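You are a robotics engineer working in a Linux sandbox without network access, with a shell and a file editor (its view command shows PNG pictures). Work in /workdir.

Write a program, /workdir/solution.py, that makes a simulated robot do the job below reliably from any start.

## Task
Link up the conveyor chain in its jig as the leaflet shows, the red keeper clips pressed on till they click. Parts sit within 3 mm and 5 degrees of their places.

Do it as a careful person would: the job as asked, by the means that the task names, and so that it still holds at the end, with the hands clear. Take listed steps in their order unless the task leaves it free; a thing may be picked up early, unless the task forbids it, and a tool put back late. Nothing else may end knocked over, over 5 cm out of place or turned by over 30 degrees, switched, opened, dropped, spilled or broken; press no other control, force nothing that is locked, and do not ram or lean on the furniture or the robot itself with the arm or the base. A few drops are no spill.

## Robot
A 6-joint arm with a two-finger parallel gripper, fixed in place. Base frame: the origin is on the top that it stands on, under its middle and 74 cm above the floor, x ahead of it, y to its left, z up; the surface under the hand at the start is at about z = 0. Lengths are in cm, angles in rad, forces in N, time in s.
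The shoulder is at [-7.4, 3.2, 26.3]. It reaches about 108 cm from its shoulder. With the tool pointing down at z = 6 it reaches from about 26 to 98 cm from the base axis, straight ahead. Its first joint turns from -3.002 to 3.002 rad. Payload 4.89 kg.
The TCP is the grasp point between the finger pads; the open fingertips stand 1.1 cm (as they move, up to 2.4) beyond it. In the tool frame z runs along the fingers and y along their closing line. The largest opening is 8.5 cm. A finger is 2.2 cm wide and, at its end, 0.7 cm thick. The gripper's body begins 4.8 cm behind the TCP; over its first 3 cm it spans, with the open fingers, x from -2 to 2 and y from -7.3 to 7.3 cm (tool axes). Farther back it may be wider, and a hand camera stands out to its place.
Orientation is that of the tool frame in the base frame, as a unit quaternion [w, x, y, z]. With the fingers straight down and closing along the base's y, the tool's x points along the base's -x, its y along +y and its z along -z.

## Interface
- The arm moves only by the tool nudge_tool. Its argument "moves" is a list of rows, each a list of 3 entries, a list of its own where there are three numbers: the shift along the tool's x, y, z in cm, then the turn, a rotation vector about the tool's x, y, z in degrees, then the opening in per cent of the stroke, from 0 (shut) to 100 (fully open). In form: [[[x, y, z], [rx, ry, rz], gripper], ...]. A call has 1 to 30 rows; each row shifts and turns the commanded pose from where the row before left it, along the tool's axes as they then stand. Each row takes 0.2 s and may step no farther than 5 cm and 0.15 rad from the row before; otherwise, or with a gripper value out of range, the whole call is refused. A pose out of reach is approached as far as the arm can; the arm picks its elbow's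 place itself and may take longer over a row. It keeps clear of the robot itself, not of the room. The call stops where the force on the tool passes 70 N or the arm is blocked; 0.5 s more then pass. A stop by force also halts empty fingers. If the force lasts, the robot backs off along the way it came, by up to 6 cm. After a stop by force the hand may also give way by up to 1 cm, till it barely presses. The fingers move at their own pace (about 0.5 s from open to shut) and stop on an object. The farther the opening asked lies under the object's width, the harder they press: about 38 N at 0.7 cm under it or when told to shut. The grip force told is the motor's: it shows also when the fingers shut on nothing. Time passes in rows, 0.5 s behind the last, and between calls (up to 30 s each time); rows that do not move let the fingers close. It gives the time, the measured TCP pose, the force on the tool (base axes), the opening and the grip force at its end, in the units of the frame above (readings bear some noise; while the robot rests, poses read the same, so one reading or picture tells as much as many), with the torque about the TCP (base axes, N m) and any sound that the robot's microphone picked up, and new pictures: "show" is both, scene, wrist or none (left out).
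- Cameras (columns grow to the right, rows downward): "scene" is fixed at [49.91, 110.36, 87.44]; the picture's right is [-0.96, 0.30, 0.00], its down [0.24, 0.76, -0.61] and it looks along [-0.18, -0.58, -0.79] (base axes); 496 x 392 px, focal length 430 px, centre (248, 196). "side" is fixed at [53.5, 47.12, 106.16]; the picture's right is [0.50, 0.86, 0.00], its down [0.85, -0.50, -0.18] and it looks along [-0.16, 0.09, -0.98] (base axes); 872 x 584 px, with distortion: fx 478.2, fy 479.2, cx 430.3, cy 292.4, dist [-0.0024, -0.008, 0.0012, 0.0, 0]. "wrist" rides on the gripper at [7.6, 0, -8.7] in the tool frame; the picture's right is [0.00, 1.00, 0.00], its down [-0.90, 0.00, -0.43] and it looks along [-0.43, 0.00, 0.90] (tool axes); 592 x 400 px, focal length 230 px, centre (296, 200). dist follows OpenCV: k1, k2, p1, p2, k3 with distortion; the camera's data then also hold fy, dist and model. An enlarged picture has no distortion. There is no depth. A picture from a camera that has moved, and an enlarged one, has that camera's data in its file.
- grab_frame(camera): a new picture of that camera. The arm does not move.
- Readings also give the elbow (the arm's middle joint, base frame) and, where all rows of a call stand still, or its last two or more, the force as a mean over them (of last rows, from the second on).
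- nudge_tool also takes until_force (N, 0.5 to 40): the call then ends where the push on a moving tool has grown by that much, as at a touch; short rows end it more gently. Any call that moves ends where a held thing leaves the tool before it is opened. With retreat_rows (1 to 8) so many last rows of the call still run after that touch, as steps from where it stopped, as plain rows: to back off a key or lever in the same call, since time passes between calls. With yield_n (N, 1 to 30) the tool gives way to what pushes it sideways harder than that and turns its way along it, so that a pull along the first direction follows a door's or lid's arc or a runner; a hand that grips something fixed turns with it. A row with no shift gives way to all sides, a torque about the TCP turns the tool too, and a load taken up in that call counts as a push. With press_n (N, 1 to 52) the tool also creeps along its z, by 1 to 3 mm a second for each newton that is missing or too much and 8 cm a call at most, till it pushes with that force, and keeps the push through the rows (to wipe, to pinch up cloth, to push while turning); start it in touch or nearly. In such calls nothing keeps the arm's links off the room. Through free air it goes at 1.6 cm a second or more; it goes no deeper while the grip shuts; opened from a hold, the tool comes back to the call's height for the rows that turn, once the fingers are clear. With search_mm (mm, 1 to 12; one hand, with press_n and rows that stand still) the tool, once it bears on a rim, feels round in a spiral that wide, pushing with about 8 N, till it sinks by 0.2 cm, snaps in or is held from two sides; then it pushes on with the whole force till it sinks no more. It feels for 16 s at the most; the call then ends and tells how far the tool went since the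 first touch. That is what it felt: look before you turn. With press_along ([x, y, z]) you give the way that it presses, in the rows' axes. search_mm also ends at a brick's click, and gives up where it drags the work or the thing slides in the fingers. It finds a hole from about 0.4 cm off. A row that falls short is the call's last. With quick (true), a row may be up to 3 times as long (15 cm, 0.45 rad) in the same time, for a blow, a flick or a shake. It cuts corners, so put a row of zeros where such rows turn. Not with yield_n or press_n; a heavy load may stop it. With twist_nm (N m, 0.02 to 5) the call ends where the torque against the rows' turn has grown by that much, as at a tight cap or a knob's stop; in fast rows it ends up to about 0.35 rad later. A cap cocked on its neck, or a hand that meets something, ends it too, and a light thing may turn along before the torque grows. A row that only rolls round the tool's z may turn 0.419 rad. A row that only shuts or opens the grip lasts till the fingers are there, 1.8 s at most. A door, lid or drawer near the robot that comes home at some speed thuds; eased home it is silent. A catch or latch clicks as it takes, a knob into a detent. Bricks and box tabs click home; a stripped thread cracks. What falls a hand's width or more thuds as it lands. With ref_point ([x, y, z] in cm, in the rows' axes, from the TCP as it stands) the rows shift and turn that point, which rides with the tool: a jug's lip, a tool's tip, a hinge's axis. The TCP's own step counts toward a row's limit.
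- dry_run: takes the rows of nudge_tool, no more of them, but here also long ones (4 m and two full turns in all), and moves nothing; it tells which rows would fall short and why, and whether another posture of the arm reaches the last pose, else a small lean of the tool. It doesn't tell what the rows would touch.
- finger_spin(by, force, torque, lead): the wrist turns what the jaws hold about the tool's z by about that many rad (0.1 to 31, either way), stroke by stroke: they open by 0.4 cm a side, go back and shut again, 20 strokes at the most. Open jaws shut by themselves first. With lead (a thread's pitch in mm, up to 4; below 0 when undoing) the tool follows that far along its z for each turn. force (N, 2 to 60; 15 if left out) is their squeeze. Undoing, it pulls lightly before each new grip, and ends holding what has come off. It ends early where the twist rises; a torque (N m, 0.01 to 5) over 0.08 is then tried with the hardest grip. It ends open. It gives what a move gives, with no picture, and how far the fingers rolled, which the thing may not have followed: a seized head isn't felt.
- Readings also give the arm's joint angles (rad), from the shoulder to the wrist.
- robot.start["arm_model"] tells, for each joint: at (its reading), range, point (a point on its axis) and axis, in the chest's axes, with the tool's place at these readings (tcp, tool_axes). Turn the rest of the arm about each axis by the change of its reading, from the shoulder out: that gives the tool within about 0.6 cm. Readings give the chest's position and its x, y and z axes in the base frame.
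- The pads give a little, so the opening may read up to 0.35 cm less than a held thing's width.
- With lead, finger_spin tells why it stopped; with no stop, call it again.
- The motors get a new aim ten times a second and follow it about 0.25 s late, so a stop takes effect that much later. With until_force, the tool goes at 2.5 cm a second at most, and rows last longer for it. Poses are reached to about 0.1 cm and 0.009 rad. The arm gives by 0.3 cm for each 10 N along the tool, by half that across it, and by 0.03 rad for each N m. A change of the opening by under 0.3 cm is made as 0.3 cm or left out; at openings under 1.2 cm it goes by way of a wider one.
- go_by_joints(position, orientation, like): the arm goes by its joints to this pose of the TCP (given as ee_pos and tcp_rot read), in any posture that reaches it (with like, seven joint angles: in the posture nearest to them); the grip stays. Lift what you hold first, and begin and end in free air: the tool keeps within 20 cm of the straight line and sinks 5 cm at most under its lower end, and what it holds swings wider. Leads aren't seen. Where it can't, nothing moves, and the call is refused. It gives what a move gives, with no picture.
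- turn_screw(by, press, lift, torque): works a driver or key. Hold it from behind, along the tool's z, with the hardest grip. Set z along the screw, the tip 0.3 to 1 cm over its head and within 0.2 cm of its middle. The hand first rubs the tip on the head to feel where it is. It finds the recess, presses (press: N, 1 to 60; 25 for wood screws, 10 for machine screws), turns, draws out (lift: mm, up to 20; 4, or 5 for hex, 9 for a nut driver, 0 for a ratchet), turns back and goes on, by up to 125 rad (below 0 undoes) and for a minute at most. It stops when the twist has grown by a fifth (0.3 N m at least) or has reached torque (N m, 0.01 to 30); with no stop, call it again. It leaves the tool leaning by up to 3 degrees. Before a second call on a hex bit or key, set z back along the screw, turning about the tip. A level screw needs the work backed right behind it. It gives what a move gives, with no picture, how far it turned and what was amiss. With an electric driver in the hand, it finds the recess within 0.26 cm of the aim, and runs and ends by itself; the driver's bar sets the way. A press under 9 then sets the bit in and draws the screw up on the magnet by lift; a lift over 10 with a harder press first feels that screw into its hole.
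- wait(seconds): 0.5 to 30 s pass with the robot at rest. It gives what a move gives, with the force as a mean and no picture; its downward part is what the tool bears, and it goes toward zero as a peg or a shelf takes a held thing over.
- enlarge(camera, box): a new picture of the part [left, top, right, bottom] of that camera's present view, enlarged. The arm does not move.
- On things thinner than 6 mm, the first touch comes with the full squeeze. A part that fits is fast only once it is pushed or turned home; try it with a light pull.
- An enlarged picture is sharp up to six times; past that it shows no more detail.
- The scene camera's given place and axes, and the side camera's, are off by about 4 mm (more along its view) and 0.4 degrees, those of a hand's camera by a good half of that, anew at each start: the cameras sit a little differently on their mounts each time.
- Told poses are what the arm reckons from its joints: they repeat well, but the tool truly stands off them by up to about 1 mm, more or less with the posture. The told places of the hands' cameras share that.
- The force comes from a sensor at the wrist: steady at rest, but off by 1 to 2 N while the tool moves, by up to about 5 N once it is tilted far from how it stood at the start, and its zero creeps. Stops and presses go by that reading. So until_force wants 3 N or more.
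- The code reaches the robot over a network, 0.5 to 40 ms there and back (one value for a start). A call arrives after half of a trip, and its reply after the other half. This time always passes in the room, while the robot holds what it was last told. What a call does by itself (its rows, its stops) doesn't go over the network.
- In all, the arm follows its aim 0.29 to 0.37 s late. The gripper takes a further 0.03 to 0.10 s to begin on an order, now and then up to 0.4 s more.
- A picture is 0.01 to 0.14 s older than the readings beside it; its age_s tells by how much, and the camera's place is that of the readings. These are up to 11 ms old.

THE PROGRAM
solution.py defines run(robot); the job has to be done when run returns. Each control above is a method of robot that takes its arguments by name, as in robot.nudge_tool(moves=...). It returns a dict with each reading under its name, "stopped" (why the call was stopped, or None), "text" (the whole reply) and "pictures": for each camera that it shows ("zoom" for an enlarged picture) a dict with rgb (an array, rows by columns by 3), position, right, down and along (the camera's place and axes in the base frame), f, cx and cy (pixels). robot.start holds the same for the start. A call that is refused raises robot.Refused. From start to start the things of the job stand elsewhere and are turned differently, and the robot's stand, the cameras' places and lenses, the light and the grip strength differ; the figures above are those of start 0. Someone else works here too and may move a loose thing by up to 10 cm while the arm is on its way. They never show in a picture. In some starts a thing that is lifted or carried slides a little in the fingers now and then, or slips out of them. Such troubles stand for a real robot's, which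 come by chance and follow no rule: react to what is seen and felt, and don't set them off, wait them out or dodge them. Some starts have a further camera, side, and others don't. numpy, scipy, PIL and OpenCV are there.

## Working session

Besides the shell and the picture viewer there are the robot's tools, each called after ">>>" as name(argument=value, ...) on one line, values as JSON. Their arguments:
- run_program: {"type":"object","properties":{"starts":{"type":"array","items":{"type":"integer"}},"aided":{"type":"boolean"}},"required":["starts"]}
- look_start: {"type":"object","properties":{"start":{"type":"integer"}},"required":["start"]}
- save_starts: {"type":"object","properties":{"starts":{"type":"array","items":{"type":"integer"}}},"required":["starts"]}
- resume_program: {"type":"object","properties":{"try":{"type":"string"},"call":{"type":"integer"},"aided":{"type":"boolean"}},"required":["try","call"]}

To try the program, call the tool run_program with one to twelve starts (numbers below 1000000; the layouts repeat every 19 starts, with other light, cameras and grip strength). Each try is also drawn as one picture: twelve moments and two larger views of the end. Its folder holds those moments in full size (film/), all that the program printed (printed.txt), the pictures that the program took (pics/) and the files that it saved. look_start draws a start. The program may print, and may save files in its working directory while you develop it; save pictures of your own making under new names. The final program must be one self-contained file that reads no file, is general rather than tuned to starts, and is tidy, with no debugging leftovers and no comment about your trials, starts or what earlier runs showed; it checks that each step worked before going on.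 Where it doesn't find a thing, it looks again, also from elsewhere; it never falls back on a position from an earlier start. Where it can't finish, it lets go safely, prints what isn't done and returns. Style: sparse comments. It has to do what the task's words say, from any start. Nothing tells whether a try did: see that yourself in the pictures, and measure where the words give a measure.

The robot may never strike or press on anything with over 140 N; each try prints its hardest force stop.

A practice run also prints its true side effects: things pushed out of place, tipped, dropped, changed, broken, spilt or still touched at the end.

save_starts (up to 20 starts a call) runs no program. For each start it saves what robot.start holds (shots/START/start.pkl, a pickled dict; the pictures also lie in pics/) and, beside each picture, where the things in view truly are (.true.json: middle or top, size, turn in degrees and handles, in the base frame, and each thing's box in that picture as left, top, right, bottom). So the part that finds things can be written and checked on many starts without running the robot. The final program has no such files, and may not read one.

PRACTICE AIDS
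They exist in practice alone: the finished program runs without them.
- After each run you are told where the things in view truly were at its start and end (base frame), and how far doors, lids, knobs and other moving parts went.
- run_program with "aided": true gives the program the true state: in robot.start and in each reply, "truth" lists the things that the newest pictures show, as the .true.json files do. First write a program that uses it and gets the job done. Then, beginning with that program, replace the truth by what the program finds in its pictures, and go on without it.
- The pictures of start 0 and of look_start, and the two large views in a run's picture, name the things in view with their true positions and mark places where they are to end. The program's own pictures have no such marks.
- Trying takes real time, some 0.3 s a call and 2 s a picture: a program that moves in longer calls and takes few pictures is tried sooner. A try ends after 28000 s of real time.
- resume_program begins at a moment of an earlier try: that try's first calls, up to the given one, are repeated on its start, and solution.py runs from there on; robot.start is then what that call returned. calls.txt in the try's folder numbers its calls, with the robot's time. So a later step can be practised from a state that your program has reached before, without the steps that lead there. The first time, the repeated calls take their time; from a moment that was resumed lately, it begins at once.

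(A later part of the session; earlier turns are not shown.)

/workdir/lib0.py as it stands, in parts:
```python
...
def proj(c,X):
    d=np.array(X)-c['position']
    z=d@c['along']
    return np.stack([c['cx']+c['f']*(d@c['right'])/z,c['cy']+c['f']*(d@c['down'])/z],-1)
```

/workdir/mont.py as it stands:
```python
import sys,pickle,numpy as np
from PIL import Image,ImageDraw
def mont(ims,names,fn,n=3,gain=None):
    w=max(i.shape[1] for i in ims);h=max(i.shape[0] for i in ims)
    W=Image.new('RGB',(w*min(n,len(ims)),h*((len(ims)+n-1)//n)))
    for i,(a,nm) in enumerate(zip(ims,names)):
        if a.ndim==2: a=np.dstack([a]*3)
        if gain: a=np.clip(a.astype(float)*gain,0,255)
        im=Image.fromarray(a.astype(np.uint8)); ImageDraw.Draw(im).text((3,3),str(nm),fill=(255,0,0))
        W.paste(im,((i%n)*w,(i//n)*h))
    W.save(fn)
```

```bash
mkdir -p /workdir/src; cd /workdir; cat > src/a_geom.py <<'E'
"""Links up the carrier chain in its jig, in the leaflet's order.

Lengths are in cm, angles in rad, forces in N. A pose is a 4 x 4 matrix.
The frames of the jig and of every part have x along the chain, y toward the
carriers and z up, with the origin on the chain's line, on the underside.
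"""
import cv2
import numpy as np
from scipy import ndimage
from scipy.spatial import ConvexHull
from scipy.spatial.transform import Rotation

PITCH = 5.08
HALF = PITCH / 2
STUD = (1.2, 2.65)
JIG_TOP = 1.2
POCKET_FLOOR = 0.8
UP = np.array([0.0, 0.0, 1.0])


# ---------------------------------------------------------------- poses

def pose(x=0.0, y=0.0, z=0.0, yaw=0.0):
    T = np.eye(4)
    T[:2, :2] = [[np.cos(yaw), -np.sin(yaw)], [np.sin(yaw), np.cos(yaw)]]
    T[:3, 3] = x, y, z
    return T


def turned(rotvec, shift=(0, 0, 0)):
    T = np.eye(4)
    T[:3, :3] = Rotation.from_rotvec(rotvec).as_matrix()
    T[:3, 3] = shift
    return T


def inv(T):
    return np.linalg.inv(T)


def apply(T, points):
    return np.asarray(points, float) @ T[:3, :3].T + T[:3, 3]


def rotvec_of(T):
    return Rotation.from_matrix(T[:3, :3]).as_rotvec()


def yaw_of(T):
    return np.arctan2(T[1, 0] - T[0, 1], T[0, 0] + T[1, 1])


def tilt_of(T):
    return np.arccos(np.clip(T[2, 2], -1, 1))


def wrap(angle, period=2 * np.pi):
    return (angle + period / 2) % period - period / 2


def norm(v):
    return np.linalg.norm(v, axis=-1)


def raised(T, dz):
    return pose(z=dz) @ T


# ---------------------------------------------------------------- shapes

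def hull_of(circles, n=48):
    a = (np.arange(n) + 0.5) * 2 * np.pi / n
    unit = np.stack([np.cos(a), np.sin(a)], 1) / np.cos(np.pi / n) ** 0.5
    points = np.vstack([unit * r + (x, y) for x, y, r in circles])
    return points[ConvexHull(points).vertices]


def box(x0, x1, y0, y1):
    return np.array([(x0, y0), (x1, y0), (x1, y1), (x0, y1)], float)


def prism(polygon, z0, z1):
    """A convex solid as the rows (normal, offset) of its faces."""
    polygon = np.asarray(polygon, float)
    polygon = polygon[::2] if len(polygon) > 30 else polygon
    side = ConvexHull(polygon).equations
    return np.vstack([np.insert(side, 2, 0.0, 1), [0, 0, 1, -z1], [0, 0, -1, z0]])


def hidden(points, eye, solids, skin=0.03):
    """Which points have a solid between them and the eye."""
    out = np.zeros(len(points), bool)
    ray = eye - points
    for faces in solids:
        height = points @ faces[:, :3].T + faces[:, 3] + skin
        rate = ray @ faces[:, :3].T + 1e-12
        t = -height / rate
        enter = np.where(rate < 0, t, 0).max(1)
        leave = np.where(rate > 0, t, 1).min(1)
        out |= np.maximum(enter, 0) < np.minimum(leave, 1)
    return out


def moved(solids, T):
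    return [faces @ inv(T) for faces in solids]


class Shape:
    """The edges of a thing, and the solids that may hide them."""

    def __init__(self, step=0.12):
        self.step = step
        self.points, self.tangents, self.probes = np.zeros((3, 0, 3))
        self.solids, self.rounds = [], []
        self.corners = np.zeros((0, 3))

    def edge(self, path, closed=True, seen_at=None):
        path = np.asarray(path, float)
        if closed:
            path = np.vstack([path, path[:1]])
        run = np.r_[0, np.cumsum(norm(np.diff(path, axis=0)))]
        n = max(2, int(round(run[-1] / self.step)))
        s = (np.arange(n) + 0.5) * run[-1] / n
        i = np.searchsorted(run, s) - 1
        tangents = (path[i + 1] - path[i]) / (run[i + 1] - run[i])[:, None]
        points = path[i] + tangents * (s - run[i])[:, None]
        probes = points.copy()
        if seen_at is not None:
            probes[:, 2] = seen_at
        self.points = np.vstack([self.points, points])
        self.tangents = np.vstack([self.tangents, tangents])
        self.probes = np.vstack([self.probes, probes])

    def loop(self, polygon, z, seen_at=None):
        self.edge(np.c_[polygon, np.full(len(polygon), z)], seen_at=seen_at)

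    def solid(self, polygon, z0, z1):
        self.solids.append(prism(polygon, z0, z1))
        for z in z0, z1:
            self.corners = np.vstack([self.corners, np.c_[polygon, np.full(len(polygon), z)]])

    def slab(self, polygon, z0, z1):
        self.solid(polygon, z0, z1)
        self.loop(polygon, z0)
        self.loop(polygon, z1)

    def hole(self, x, y, r, z, chamfer, below=False):
        self.loop(hull_of([(x, y, r + chamfer)]), z)
        self.loop(hull_of([(x, y, r)]), z + (chamfer if below else -chamfer), seen_at=z)

    def cylinder(self, x, y, r, z0, z1):
        self.solid(hull_of([(x, y, r)], 24), z0, z1)
        self.rounds.append((x, y, r, z0, z1))

    def pin(self, x, y, r, z0, z1, chamfer):
        self.cylinder(x, y, r, z0, z1 - chamfer)
        self.loop(hull_of([(x, y, r)]), z1 - chamfer)
        self.loop(hull_of([(x, y, r - chamfer)]), z1)

    def view(self, eye, blockers=()):
        """Edge points and their tangents as seen from the eye, all in the shape's frame."""
        points, tangents, probes = [self.points], [self.tangents], [self.probes]
        for x, y, r, z0, z1 in self.rounds:
            d = eye[:2] - (x, y)
            if norm(d) > 2 * r:
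                zs = np.arange(z0 + self.step, z1 - self.step / 2, self.step)
                for side in -1, 1:
                    a = np.arctan2(d[1], d[0]) + side * np.arccos(r / norm(d))
                    line = np.c_[np.tile((x + r * np.cos(a), y + r * np.sin(a)), (len(zs), 1)), zs]
                    points.append(line)
                    probes.append(line)
                    tangents.append(np.tile(UP, (len(zs), 1)))
        points, tangents, probes = map(np.vstack, (points, tangents, probes))
        seen = ~hidden(probes, eye, list(self.solids) + list(blockers))
        return points[seen], tangents[seen]
E
cat > src/c_pic.py <<'E'


# ---------------------------------------------------------------- pictures

class Picture:
    def __init__(self, data, correction=None, blockers=()):
        self.rgb = np.asarray(data["rgb"], np.float32)
        self.told = np.eye(4)
        u, _, vt = np.linalg.svd(np.array([data["right"], data["down"], data["along"]], float).T)
        self.told[:3, :3] = u @ vt
        self.told[:3, 3] = data["position"]
        self.T = self.told if correction is None else self.told @ correction
        self.f = np.array([data["f"], data.get("fy") or data["f"]], float)
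        self.centre = np.array([data["cx"], data["cy"]], float) - 0.5
        self.dist = np.array(data["dist"], float) if data.get("dist") is not None else None
        self.size = np.array(self.rgb.shape[1::-1])
        self.blockers = list(blockers)
        self.fields = {}

    @property
    def eye(self):
        return self.T[:3, 3]

    def pixels(self, local):
        q = local[..., :2] / np.maximum(local[..., 2:], 1e-3)
        if self.dist is not None:
            r2 = np.minimum((q * q).sum(-1, keepdims=True), 2.0)
            q = q * (1 + self.dist[0] * r2 + self.dist[1] * r2 ** 2)
        return q * self.f + self.centre

    def project(self, points):
        return self.pixels(apply(inv(self.T), points))

    def inside(self, uv, margin=2):
        return ((uv >= margin) & (uv <= self.size - 1 - margin)).all(-1)

    def scale(self, point):
        """Pixels to the cm at a point."""
        return self.f[0] / max(apply(inv(self.T), point)[2], 1.0)

    def tensor(self, sigma):
        """Colour gradient products (xx, xy, yy), in units of the grain."""
        sigma = round(float(np.clip(sigma, 0.7, 8)), 1)
        if sigma not in self.fields:
            smooth = cv2.GaussianBlur(np.log(self.rgb + 25), (0, 0), sigma)
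            gx = cv2.Sobel(smooth, cv2.CV_32F, 1, 0, scale=0.125)
            gy = cv2.Sobel(smooth, cv2.CV_32F, 0, 1, scale=0.125)
            J = np.dstack([(gx * gx).sum(2), (gx * gy).sum(2), (gy * gy).sum(2)])
            grain = np.percentile((J[..., 0] + J[..., 2])[::3, ::3], 40)
            self.fields[sigma] = J / (grain + (0.008 / sigma) ** 2)
        return self.fields[sigma]

    def edges_of(self, shape, T):
        back = inv(T)
        points, tangents = shape.view(apply(back, self.eye), moved(self.blockers, back))
        uv = self.project(apply(T, points))
        along = self.project(apply(T, points + 0.01 * tangents)) - uv
        normals = along[:, ::-1] * (1, -1) / (norm(along)[:, None] + 1e-12)
        keep = self.inside(uv) & (norm(along) > 0.003 * self.scale(T[:3, 3]))
        return points[keep], uv[keep], normals[keep]


def sample(image, uv):
    flat = np.asarray(uv, np.float32).reshape(-1, 2)
    flat = np.vstack([flat, np.zeros((-len(flat) % 512 or 512, 2), np.float32)])
    out = cv2.remap(image, flat.reshape(-1, 512, 2), None, cv2.INTER_LINEAR,
                    borderMode=cv2.BORDER_CONSTANT)
    n = np.size(uv) // 2
    return out.reshape((-1,) + image.shape[2:])[:n].reshape(np.shape(uv)[:-1] + image.shape[2:])


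def crossings(picture, uv, normals, reach, sigma):
    """Edges that cross the normals: their offsets and how clear they are (0 to 1)."""
    steps = np.arange(-np.ceil(reach) - 1, np.ceil(reach) + 1.5, 0.5)
    J = sample(picture.tensor(sigma), uv[:, None] + steps[:, None] * normals[:, None])
    nx, ny = normals[:, :1], normals[:, 1:]
    power = J[..., 0] * nx * nx + 2 * J[..., 1] * nx * ny + J[..., 2] * ny * ny
    clear = np.clip(power / (J[..., 0] + J[..., 2] + 1e-6), 0, 1) ** 4 * power / (power + 6)
    g = ndimage.gaussian_filter1d(np.sqrt(np.maximum(power, 0)), 1.0, axis=1)
    a, b, c = g[:, :-2], g[:, 1:-1], g[:, 2:]
    peak = (b > a) & (b >= c)
    offset = steps[1:-1] + 0.25 * np.where(peak, (a - c) / np.minimum(a - 2 * b + c, -1e-9), 0)
    return offset, clear[:, 1:-1] * peak


def match(offset, clear, width):
    """For each normal the likeliest offset of its edge, and a weight."""
    w = clear * np.exp(-0.5 * (offset / width) ** 2)
    total = w.sum(1)
    return (w * offset).sum(1) / (total + 1e-9), total / (total + 0.2)


def stepped(T, step):
    """T shifted by step[:3] and turned about its origin by step[3:], in base axes."""
    out = turned(step[3:]) @ T
    out[:3, 3] = T[:3, 3] + step[:3]
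    return out


def support(picture, shape, T):
    """The share of the shape's visible edges that the picture shows, and their length."""
    _, uv, normals = picture.edges_of(shape, T)
    if len(uv) < 8:
        return 0.0, 0.0
    width = max(0.8, 0.025 * picture.scale(T[:3, 3]))
    offset, clear = crossings(picture, uv, normals, 2.5 * width, fine_sigma(picture, T))
    share = (clear * np.exp(-0.5 * (offset / width) ** 2)).max(1).mean()
    return float(share), len(uv) * shape.step


def fine_sigma(picture, T):
    return np.clip(0.025 * picture.scale(T[:3, 3]), 0.8, 1.5)


def refine(pictures, shape, T, freedom, slack=0.2):
    """Fits the pose to the edges. freedom: how far each of its six values may stray."""
    freedom = np.asarray(freedom, float)
    free = np.flatnonzero(freedom)
    strayed = np.zeros(6)
    for reach in np.r_[np.geomspace(slack, 0.02, 9), 0.02, 0.02]:
        H = np.diag(1 / freedom[free] ** 2)
        g = -H @ strayed[free]
        for picture in pictures:
            points, uv, normals = picture.edges_of(shape, T)
            if len(uv) < 8:
                continue
            scale = picture.scale(T[:3, 3])
            width = max(0.7, reach * scale)
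            offset, weight = match(
                *crossings(picture, uv, normals, 2.5 * width, fine_sigma(picture, T)), width)
            A = np.stack([((picture.project(apply(stepped(T, d), points)) - uv) * normals).sum(1)
                          for d in 1e-3 * np.eye(6)[free]], 1) * 1e3
            weight = weight / (3 * width) ** 2
            H += A.T @ (A * weight[:, None])
            g += A.T @ (weight * offset)
        step = np.zeros(6)
        step[free] = np.linalg.solve(H, g)
        strayed += step
        T = stepped(T, step)
    return T


def direction_field(picture, sigma):
    J = picture.tensor(max(0.8, 0.6 * sigma))
    total = J[..., 0] + J[..., 2] + 8
    field = np.dstack([(J[..., 0] - J[..., 2]) / total, 2 * J[..., 1] / total])
    return cv2.GaussianBlur(field, (0, 0), max(0.5, 0.5 * sigma))


def scan(picture, shape, poses, shifts, spacing):
    """Edge agreement for each pose (rows) under each level shift (columns)."""
    field = direction_field(picture, 0.5 * spacing * picture.scale(poses[0][:3, 3]))
    scores = np.zeros((len(poses), len(shifts)))
    local_shifts = (np.c_[shifts, np.zeros(len(shifts))] @ picture.T[:3, :3]).astype(np.float32)
    for i, T in enumerate(poses):
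        points, _, normals = picture.edges_of(shape, T)
        if len(points) < 8:
            continue
        some = slice(None, None, max(1, len(points) // 110))
        local = apply(inv(picture.T) @ T, points[some]).astype(np.float32)
        nx, ny = normals[some].T
        got = sample(field, picture.pixels(local + local_shifts[:, None]))
        scores[i] = (got[..., 0] @ (nx * nx - ny * ny) + got[..., 1] @ (2 * nx * ny)) / len(nx)
    return scores


def disc(radius, spacing):
    line = np.arange(-round(radius / spacing), round(radius / spacing) + 1) * spacing
    grid = np.stack(np.meshgrid(line, line), -1).reshape(-1, 2)
    return grid[norm(grid) <= radius + spacing / 2]


def locate(picture, shape, T, radius, swing, freedom, spacing=0.16, tries=3):
    """The best fit within a radius and a yaw swing of T, and its support."""
    yaws = np.linspace(-swing, swing, 2 * int(np.ceil(swing * 3 / spacing / 1.3)) + 1)
    poses = [stepped(T, np.r_[0, 0, 0, 0, 0, a]) for a in yaws]
    shifts = disc(radius, spacing)
    scores = scan(picture, shape, poses, shifts, spacing)
    best = (T, 0.0)
    for _ in range(tries):
        i, j = np.unravel_index(scores.argmax(), scores.shape)
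        if scores[i, j] <= 0:
            break
        fit = refine([picture], shape, pose(*shifts[j]) @ poses[i], freedom, 0.6 * spacing)
        best = max(best, (fit, support(picture, shape, fit)[0]), key=lambda b: b[1])
        near = np.outer(abs(yaws - yaws[i]) < spacing, norm(shifts - shifts[j]) < 1.5 * spacing)
        scores[near] = 0
    return best
E
cat > fitgeom.py <<'E'
exec(open('src/a_geom.py').read()); exec(open('src/c_pic.py').read())
import pickle
from mont import mont
def draw(pic,items,gain=1.3,up=1):
    im=np.clip(pic.rgb*gain,0,255).astype(np.uint8).copy()
    if up>1: im=cv2.resize(im,None,fx=up,fy=up,interpolation=cv2.INTER_CUBIC)
    for sh,T,col in items:
        _,uv,n=pic.edges_of(sh,T)
        for u,v in (uv+.5)*up-.5: im[int(round(v)),int(round(u))]=col
    return im
def jig(p):
    s=Shape(0.2)
    s.slab(box(-p['L'],p['L'],p['y0'],p['y1']),0,1.2)
    for x,y in ((-2*PITCH,p['pw']),(0,-p['pn']),(2*PITCH,p['pw'])):
        s.loop(box(x-p['px'],x+p['px'],p['pn'],y),1.2)
    for x in -1,1:
        s.pin(x*3.5*PITCH,0,p['r'],1.2,2.6,p['c'])
        s.loop(hull_of([(x*p['sx'],p['sy'],p['sr'])]),p['sz'])
    return s
def bundle(pics,make,p,names,T,free,cam=True,slack=.15):
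    C=np.eye(4)
    for reach in np.r_[np.geomspace(slack,.015,10),[.015]*4]:
        rows=[];rhs=[];ws=[]
        sh=make(p)
        for pic in pics:
            pic.T=pic.told@C
            pts,uv,nr=pic.edges_of(sh,T)
            width=max(.7,reach*pic.scale(T[:3,3]))
            off,w=match(*crossings(pic,uv,nr,2.5*width,fine_sigma(pic,T)),width)
            A=[((pic.project(apply(stepped(T,d),pts))-uv)*nr).sum(1)*1e3 for d in 1e-3*np.eye(6)[free]]
            if cam:
                for d in 1e-3*np.eye(6):
                    A.append(((pic.pixels(apply(inv(pic.T@turned(d[3:],d[:3]))@T,pts))-uv)*nr).sum(1)*1e3)
            from scipy.spatial import cKDTree
            for nme in names:
                q=dict(p);q[nme]+=.004
                s2=make(q); s2s=s2.step
                P2,T2=s2.view(apply(inv(T),pic.eye))
                dd,i=cKDTree(P2).query(pts)
                foot=P2[i]+T2[i]*((pts-P2[i])*T2[i]).sum(1)[:,None]
                a=((pic.project(apply(T,foot))-uv)*nr).sum(1)/.004
                a[norm(foot-pts)>.012]=0
                A.append(a)
            rows.append(np.stack(A,1));rhs.append(off);ws.append(w)
        A=np.vstack(rows);b=np.concatenate(rhs);w=np.concatenate(ws)
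        x=np.linalg.solve(A.T@(A*w[:,None])+np.eye(A.shape[1])*20,A.T@(w*b))
        d=np.zeros(6);d[free]=x[:len(free)];T=stepped(T,d);k=len(free)
        if cam: C=C@turned(x[k+3:k+6],x[k:k+3]);k+=6
        for nme,v in zip(names,x[k:]): p[nme]+=v
    print('rms',np.sqrt((w*b*b).sum()/w.sum()),'w',w.mean())
    return T,C,p
if __name__=='__main__':
    v=pickle.load(open('runs/006_start12/out.pkl','rb'))
    pics=[Picture(c) for c,*_ in v]
    p=dict(L=20.52,y0=-3.5,y1=6.55,pw=3.6,pn=-1.2,px=3.75,r=.38,c=.12,sx=19.3,sy=5.3,sr=.45,sz=1.3)
    T,C,p=bundle(pics,jig,p,['L','y0','y1','pw','px','r','sx','sy','sr','sz'],pose(55.05,-12.2,0,0),[0,1,2,3,4,5],slack=.25)
    print(np.round(T,4),np.round(C[:3,3],3),np.degrees(rotvec_of(C)),{k:round(x,3) for k,x in p.items()})
    sh=jig(p)
    for pic in pics:
        T2=refine([pic],sh,T,[1,1,0,0,0,.1],.08);T3=refine([pic],sh,T,[1,1,1,0,0,.1],.08)
        print(np.round(T2[:3,3]-T[:3,3],3),round(yaw_of(T2)-yaw_of(T),4),np.round(T3[:3,3]-T[:3,3],3),support(pic,sh,T2))
    mont([draw(pics[i],[(sh,T,(255,0,0))],up=2)[100:700,200:1100] for i in (8,9,11,13)],range(4),'tmp/a.png',2)
    pickle.dump(C,open('tmp/C12.pkl','wb'))
E
time python3 fitgeom.py
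```

```text
rms 0.5060536797119817 w 0.6437501375453426
[[ 1.00000e+00 -5.00000e-04 -2.00000e-04  5.49773e+01]
 [ 5.00000e-04  1.00000e+00 -4.40000e-03 -1.25867e+01]
 [ 2.00000e-04  4.40000e-03  1.00000e+00 -2.36000e-02]
 [ 0.00000e+00  0.00000e+00  0.00000e+00  1.00000e+00]] [-0.01  -0.016 -0.012] [-0.00990591  0.12497138  0.17062131] {'L': np.float64(20.511), 'y0': np.float64(-3.187), 'y1': np.float64(6.845), 'pw': np.float64(3.671), 'pn': -1.2, 'px': np.float64(3.764), 'r': np.float64(0.396), 'c': 0.12, 'sx': np.float64(19.21), 'sy': np.float64(5.531), 'sr': np.float64(0.447), 'sz': np.float64(1.299)}
[-0.024 -0.088  0.   ] 0.0016 [-0.025 -0.076 -0.03 ] (0.6460343837091042, 188.0)
[ 0.013 -0.031  0.   ] -0.0005 [-0.018 -0.03   0.071] (0.7219918093654951, 122.0)
[-0.026 -0.005  0.   ] -0.0003 [-0.014 -0.011  0.025] (0.6800987436145026, 141.8)
[-0.008  0.013  0.   ] -0.0013 [-0.009  0.014 -0.003] (0.6359101779597064, 186.4)
[0.001 0.022 0.   ] 0.0009 [0.    0.016 0.019] (0.6313400391478763, 186.20000000000002)
[-0.01   0.005  0.   ] 0.0004 [-0.01  -0.003  0.007] (0.6365109899630348, 186.4)
[0.015 0.004 0.   ] -0.0002 [0.015 0.002 0.024] (0.7326559278158828, 151.4)
[-0.    -0.012  0.   ] 0.0007 [ 0.    -0.01  -0.005] (0.646666490578452, 230.8)
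[-0.008  0.003  0.   ] -0.0003 [-0.012  0.008 -0.017] (0.6270820812606341, 110.80000000000001)
[0.009 0.004 0.   ] -0.0001 [ 0.009  0.009 -0.014] (0.700754760318395, 114.80000000000001)
[ 0.018 -0.004  0.   ] 0.0006 [ 0.02   0.002 -0.016] (0.7125800764868184, 110.80000000000001)
[-0.045  0.017  0.   ] 0.0001 [-0.051  0.018  0.014] (0.7792097890703206, 73.60000000000001)
[ 0.004 -0.019  0.   ] 0.0016 [-0.001 -0.018  0.03 ] (0.7360228230382367, 75.0)
[-0.002  0.012  0.   ] 0.0003 [-0.018  0.012  0.03 ] (0.7871623006623917, 74.60000000000001)
[-0.012 -0.007  0.   ] 0.0001 [-0.015 -0.004 -0.018] (0.7249190975608911, 85.80000000000001)
[0.005 0.019 0.   ] -0.0001 [ 0.003  0.023 -0.016] (0.7010126645013572, 86.2)
[ 0.011 -0.019  0.   ] 0.001 [ 0.008 -0.013 -0.02 ] (0.690827083513655, 87.0)
real	0m9.719s
user	0m11.069s
sys	0m0.191s
```

View /workdir/tmp/a.png

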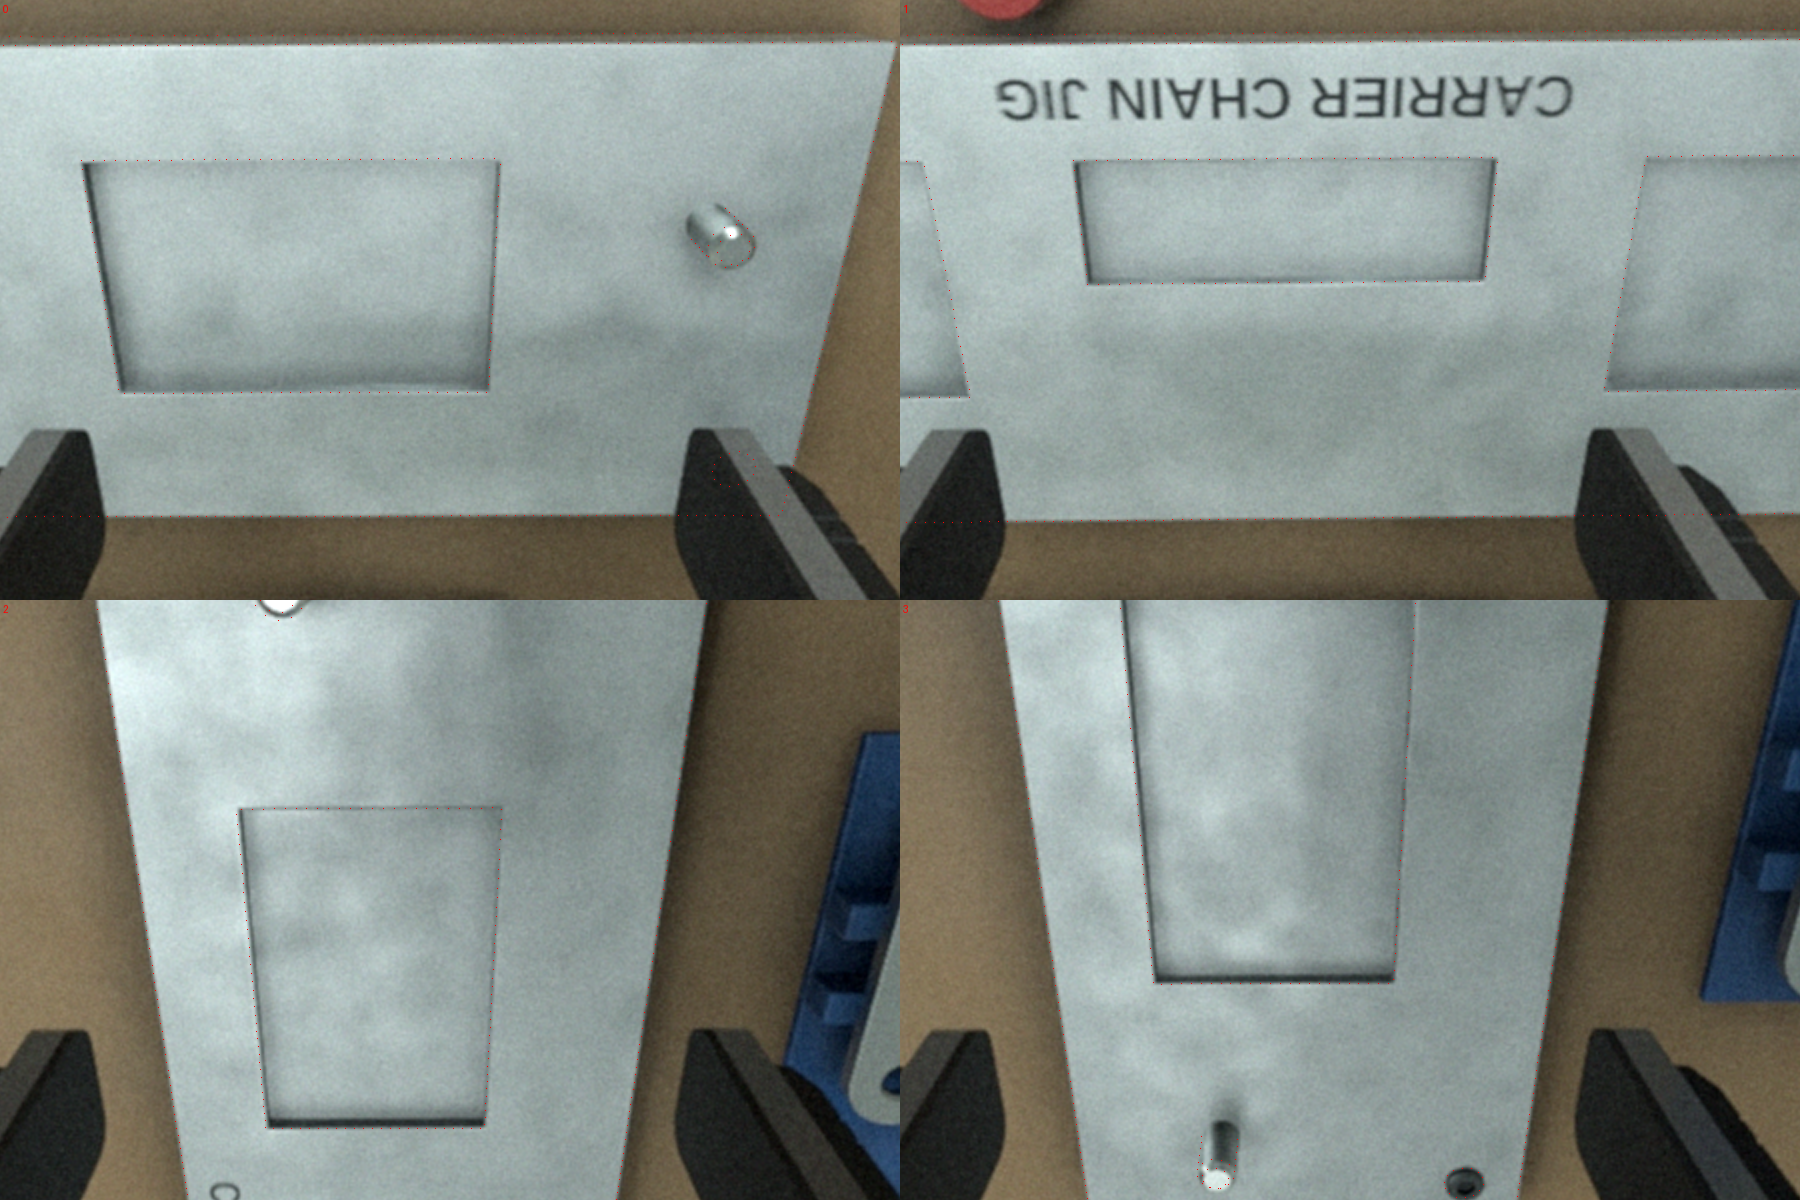

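```bash
cd /workdir; cat > fit2.py <<'E'
exec(open('fitgeom.py').read().split("if __name__")[0])
C0=pickle.load(open('tmp/C12.pkl','rb'))
d=pickle.load(open('runs/005_start12/out.pkl','rb'))
def P(n):
    p=Picture(d[n]); p.told=p.told@C0; return p
r=np.radians
def show(p): return {k:round(float(x),3) for k,x in p.items()}
def outl(p,wide): return hull_of([(x*HALF,0,p['R']) for x in(-1,1)]+([(x*p['ex'],p['ey']-p['er'],p['er']) for x in(-1,1)] if wide else []))
def link(wide):
    def f(p):
        s=Shape(.06); s.slab(outl(p,wide),0,.4)
        for x in -1,1:
            s.pin(x*HALF,0,p['r'],.4,p['h'],p['c'])
            if wide: s.pin(x*p['sx'],p['sy'],p['sr'],.4,p['sh'],p['sc'])
        return s
    return f
def hole(s,x,y,r,R,z,dz):
    s.loop(hull_of([(x,y,R)]),z); s.loop(hull_of([(x,y,r)]),z-dz,seen_at=z)
def plate(wide):
    def f(p):
        s=Shape(.06); s.slab(outl(p,wide),0,.4)
        for x in -1,1:
            hole(s,x*HALF,0,p['r'],p['Rr'],.4,p['dz'])
            if wide: hole(s,x*p['sx'],p['sy'],p['sr'],p['sR'],.4,p['dz'])
        return s
    return f
def clip(p):
    s=Shape(.06); s.slab(outl(p,0),0,p['h'])
    for x in -1,1: hole(s,x*HALF,0,p['r'],p['Rr'],p['h'],p['dz'])
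    return s
def roller(p):
    s=Shape(.06); s.slab(outl(p,0),0,.4); s.slab(outl(p,0),2.0,2.4)
    for x in -1,1:
        hole(s,x*HALF,0,p['r'],p['Rr'],2.4,p['dz'])
        s.cylinder(x*HALF,0,p['w'],p['z0'],p['z1']); s.loop(hull_of([(x*HALF,0,p['w'])]),p['z0']); s.loop(hull_of([(x*HALF,0,p['w'])]),p['z1'])
    return s
def vee(p):
    s=Shape(.06)
    poly=np.array([(-p['w'],p['y0']),(p['w'],p['y0']),(p['w'],p['y1']),(p['a'],p['y1']),(0,p['ya']),(-p['a'],p['y1']),(-p['w'],p['y1'])])
    s.loop(poly,0);s.loop(poly,2.4)
    s.solid(box(-p['w'],p['w'],p['y0'],p['ya']),0,2.4)
    for x in -1,1:
        s.solid(np.array([(0,p['ya']),(x*p['w'],p['ya']),(x*p['w'],p['y1']),(x*p['a'],p['y1'])]),0,2.4)
        hole(s,x*p['sx'],2.65,p['r'],p['Rr'],2.4,p['dz'])
    for x,y in poly: s.edge([(x,y,0),(x,y,2.4)],False)
    return s
ims=[]
def go(n,mk,p,names,T):
    pic=P(n); pic.T=pic.told
    T,s=locate(pic,mk(p),T,.3,.05,[1,1,0,0,0,.1])
    T,C,p=bundle([pic],mk,p,names,T,[0,1,5],cam=False,slack=.04)
    print(n,np.round(T[:3,3],3),np.degrees(yaw_of(T)).round(2),show(p),support(pic,mk(p),T))
    ims.append(draw(pic,[(mk(p),T,(0,255,0))],1.5,up=2)[50:750,230:950])
W=dict(R=1.15,ex=1.6,ey=3.55,er=.55,sx=1.2,sy=2.65)
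go('wide',link(1),dict(W,r=.39,h=4.2,c=.14,sr=.3,sh=3.4,sc=.12),'R ex ey er sx sy r h c sr sh sc'.split(),pose(38.9,-23.4,0,r(-160))@pose(0,-1.2))
go('narrow',link(0),dict(R=1.15,r=.39,h=4.2,c=.14),'R r h c'.split(),pose(33.6,-36.2,0,r(176)))
go('rack3',plate(1),dict(W,r=.43,Rr=.52,sr=.34,sR=.42,dz=.08),'R ex ey er sx sy r Rr sr sR dz'.split(),pose(65.5,1,1.2,0)@pose(0,-1.2))
go('rack2',plate(0),dict(R=1.15,r=.43,Rr=.52,dz=.08),'R r Rr dz'.split(),pose(54.8,.1,1.2,r(2)))
go('clip',clip,dict(R=.9,h=.9,r=.42,Rr=.53,dz=.1),'R h r Rr dz'.split(),pose(48.2,-23.2,0,r(55)))
for n,T in(('roller',pose(59.6,-28.7,0,r(-67))),('roller2',pose(82.7,-7.9,0,r(-30)))):
  go(n,roller,dict(R=1.15,r=.43,Rr=.55,dz=.1,w=1.4,z0=.45,z1=1.95),'R r Rr dz w z0 z1'.split(),T)
go('vee',vee,dict(w=2.4,y0=1.65,y1=5.65,ya=3.65,a=2,sx=1.2,r=.33,Rr=.43,dz=.1),'w y0 y1 ya a sx r Rr dz'.split(),pose(79.7,-28.1,0,r(-93))@pose(0,-3.65))
mont(ims[:4],range(8),'tmp/a.png',2);mont(ims[4:],range(8),'tmp/b.png',2)
def jig(p):
    s=Shape(0.2)
    s.solid(box(-p['L'],p['L'],p['y0'],p['y1']),0,1.2); s.loop(box(-p['L'],p['L'],p['y0'],p['y1']),1.2)
    for x,y in ((-2*PITCH,p['pw']),(0,p['pm']),(2*PITCH,p['pw'])):
        s.loop(box(x-p['px'],x+p['px'],p['pn'],y),1.2)
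    for x in -1,1:
        s.pin(x*3.5*PITCH,0,p['r'],1.2,2.6,p['c'])
        s.loop(hull_of([(x*p['sx'],p['sy'],p['sr'])]),p['sz'])
    s.loop(box(-p['rl'],p['rl'],p['r0'],p['r1']),p['rz'])
    return s
v=pickle.load(open('runs/006_start12/out.pkl','rb'))
pics=[Picture(c) for c,*_ in v]
for p in pics: p.told=p.told@C0; p.blockers=[prism(box(50-9,50+19,-1.4,3.4),1.2,1.6)]
p=dict(L=20.51,y0=-3.2,y1=6.85,pw=3.65,pm=1.2,pn=-1.2,px=3.75,r=.39,c=.12,sx=19.2,sy=5.5,sr=.45,sz=1.3,rl=14.85,r0=10.5,r1=16.8,rz=.4)
T,C,p=bundle(pics,jig,p,'L y0 y1 pw pm pn px r c sx sy sr sz rl r0 r1 rz'.split(),pose(55,-12.6,0,0),[0,1,2,5],slack=.12)
print(np.round(T[:3,3],3),yaw_of(T),np.round(C[:3,3],3),np.degrees(rotvec_of(C)),show(p))
E
python3 fit2.py
```

```text
rms 0.4335606386748821 w 0.6444639283933308
wide [ 38.428 -22.279   0.   ] -160.06 {'R': 1.141, 'ex': 1.57, 'ey': 3.591, 'er': 0.735, 'sx': 1.201, 'sy': 2.694, 'r': 0.392, 'h': 4.231, 'c': 0.115, 'sr': 0.3, 'sh': 3.321, 'sc': 0.118} (0.6505083074047484, 70.14)
rms 0.3799427552197607 w 0.6089436527373423
narrow [ 33.512 -36.277   0.   ] 176.41 {'R': 1.135, 'r': 0.393, 'h': 4.231, 'c': 0.119} (0.6244458344011203, 47.04)
rms 0.40968998453420546 w 0.7150312424906464
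rack3 [65.494 -0.275  1.2  ] 0.05 {'R': 1.148, 'ex': 1.605, 'ey': 3.594, 'er': 0.689, 'sx': 1.204, 'sy': 2.721, 'r': 0.428, 'Rr': 0.49, 'sr': 0.336, 'sR': 0.401, 'dz': 0.141} (0.7829409598937805, 49.62)
rms 0.47680194028708217 w 0.6913163629556599
rack2 [54.797  0.069  1.2  ] 2.03 {'R': 1.144, 'r': 0.425, 'Rr': 0.488, 'dz': 0.11} (0.7442320089108642, 37.26)
rms 0.40625836143683103 w 0.7197276079168732
clip [ 48.16  -23.245   0.   ] 54.5 {'R': 0.881, 'h': 0.912, 'r': 0.413, 'Rr': 0.515, 'dz': 0.11} (0.7336091606378566, 35.22)
rms 0.6033714634736267 w 0.5694400089383382
roller [ 59.565 -28.738   0.   ] -67.38 {'R': 1.144, 'r': 0.435, 'Rr': 0.516, 'dz': 0.142, 'w': 1.42, 'z0': 0.413, 'z1': 1.923} (0.5913579140203928, 68.28)
rms 0.47850142186713 w 0.6431265074097017
roller2 [82.677 -7.949  0.   ] -29.6 {'R': 1.144, 'r': 0.445, 'Rr': 0.516, 'dz': 0.159, 'w': 1.433, 'z0': 0.47, 'z1': 1.919} (0.6528189158277012, 68.16)
rms 0.5036296085951235 w 0.6759905518422471
vee [ 76.064 -27.979   0.   ] -93.4 {'w': 2.39, 'y0': 1.654, 'y1': 5.639, 'ya': 3.656, 'a': 2.013, 'sx': 1.2, 'r': 0.326, 'Rr': 0.434, 'dz': 0.092} (0.7035515548704864, 44.879999999999995)
rms 0.4573147154203496 w 0.676443719531183
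[ 5.4977e+01 -1.2566e+01 -3.3000e-02] 0.000574189777552124 [-0.002  0.002  0.013] [0.01169279 0.00091188 0.00614366] {'L': 20.513, 'y0': -3.219, 'y1': 6.835, 'pw': 3.654, 'pm': 1.202, 'pn': -1.233, 'px': 3.764, 'r': 0.389, 'c': 0.079, 'sx': 19.204, 'sy': 5.505, 'sr': 0.448, 'sz': 1.324, 'rl': 15.013, 'r0': 10.513, 'r1': 17.001, 'rz': 0.121}
```

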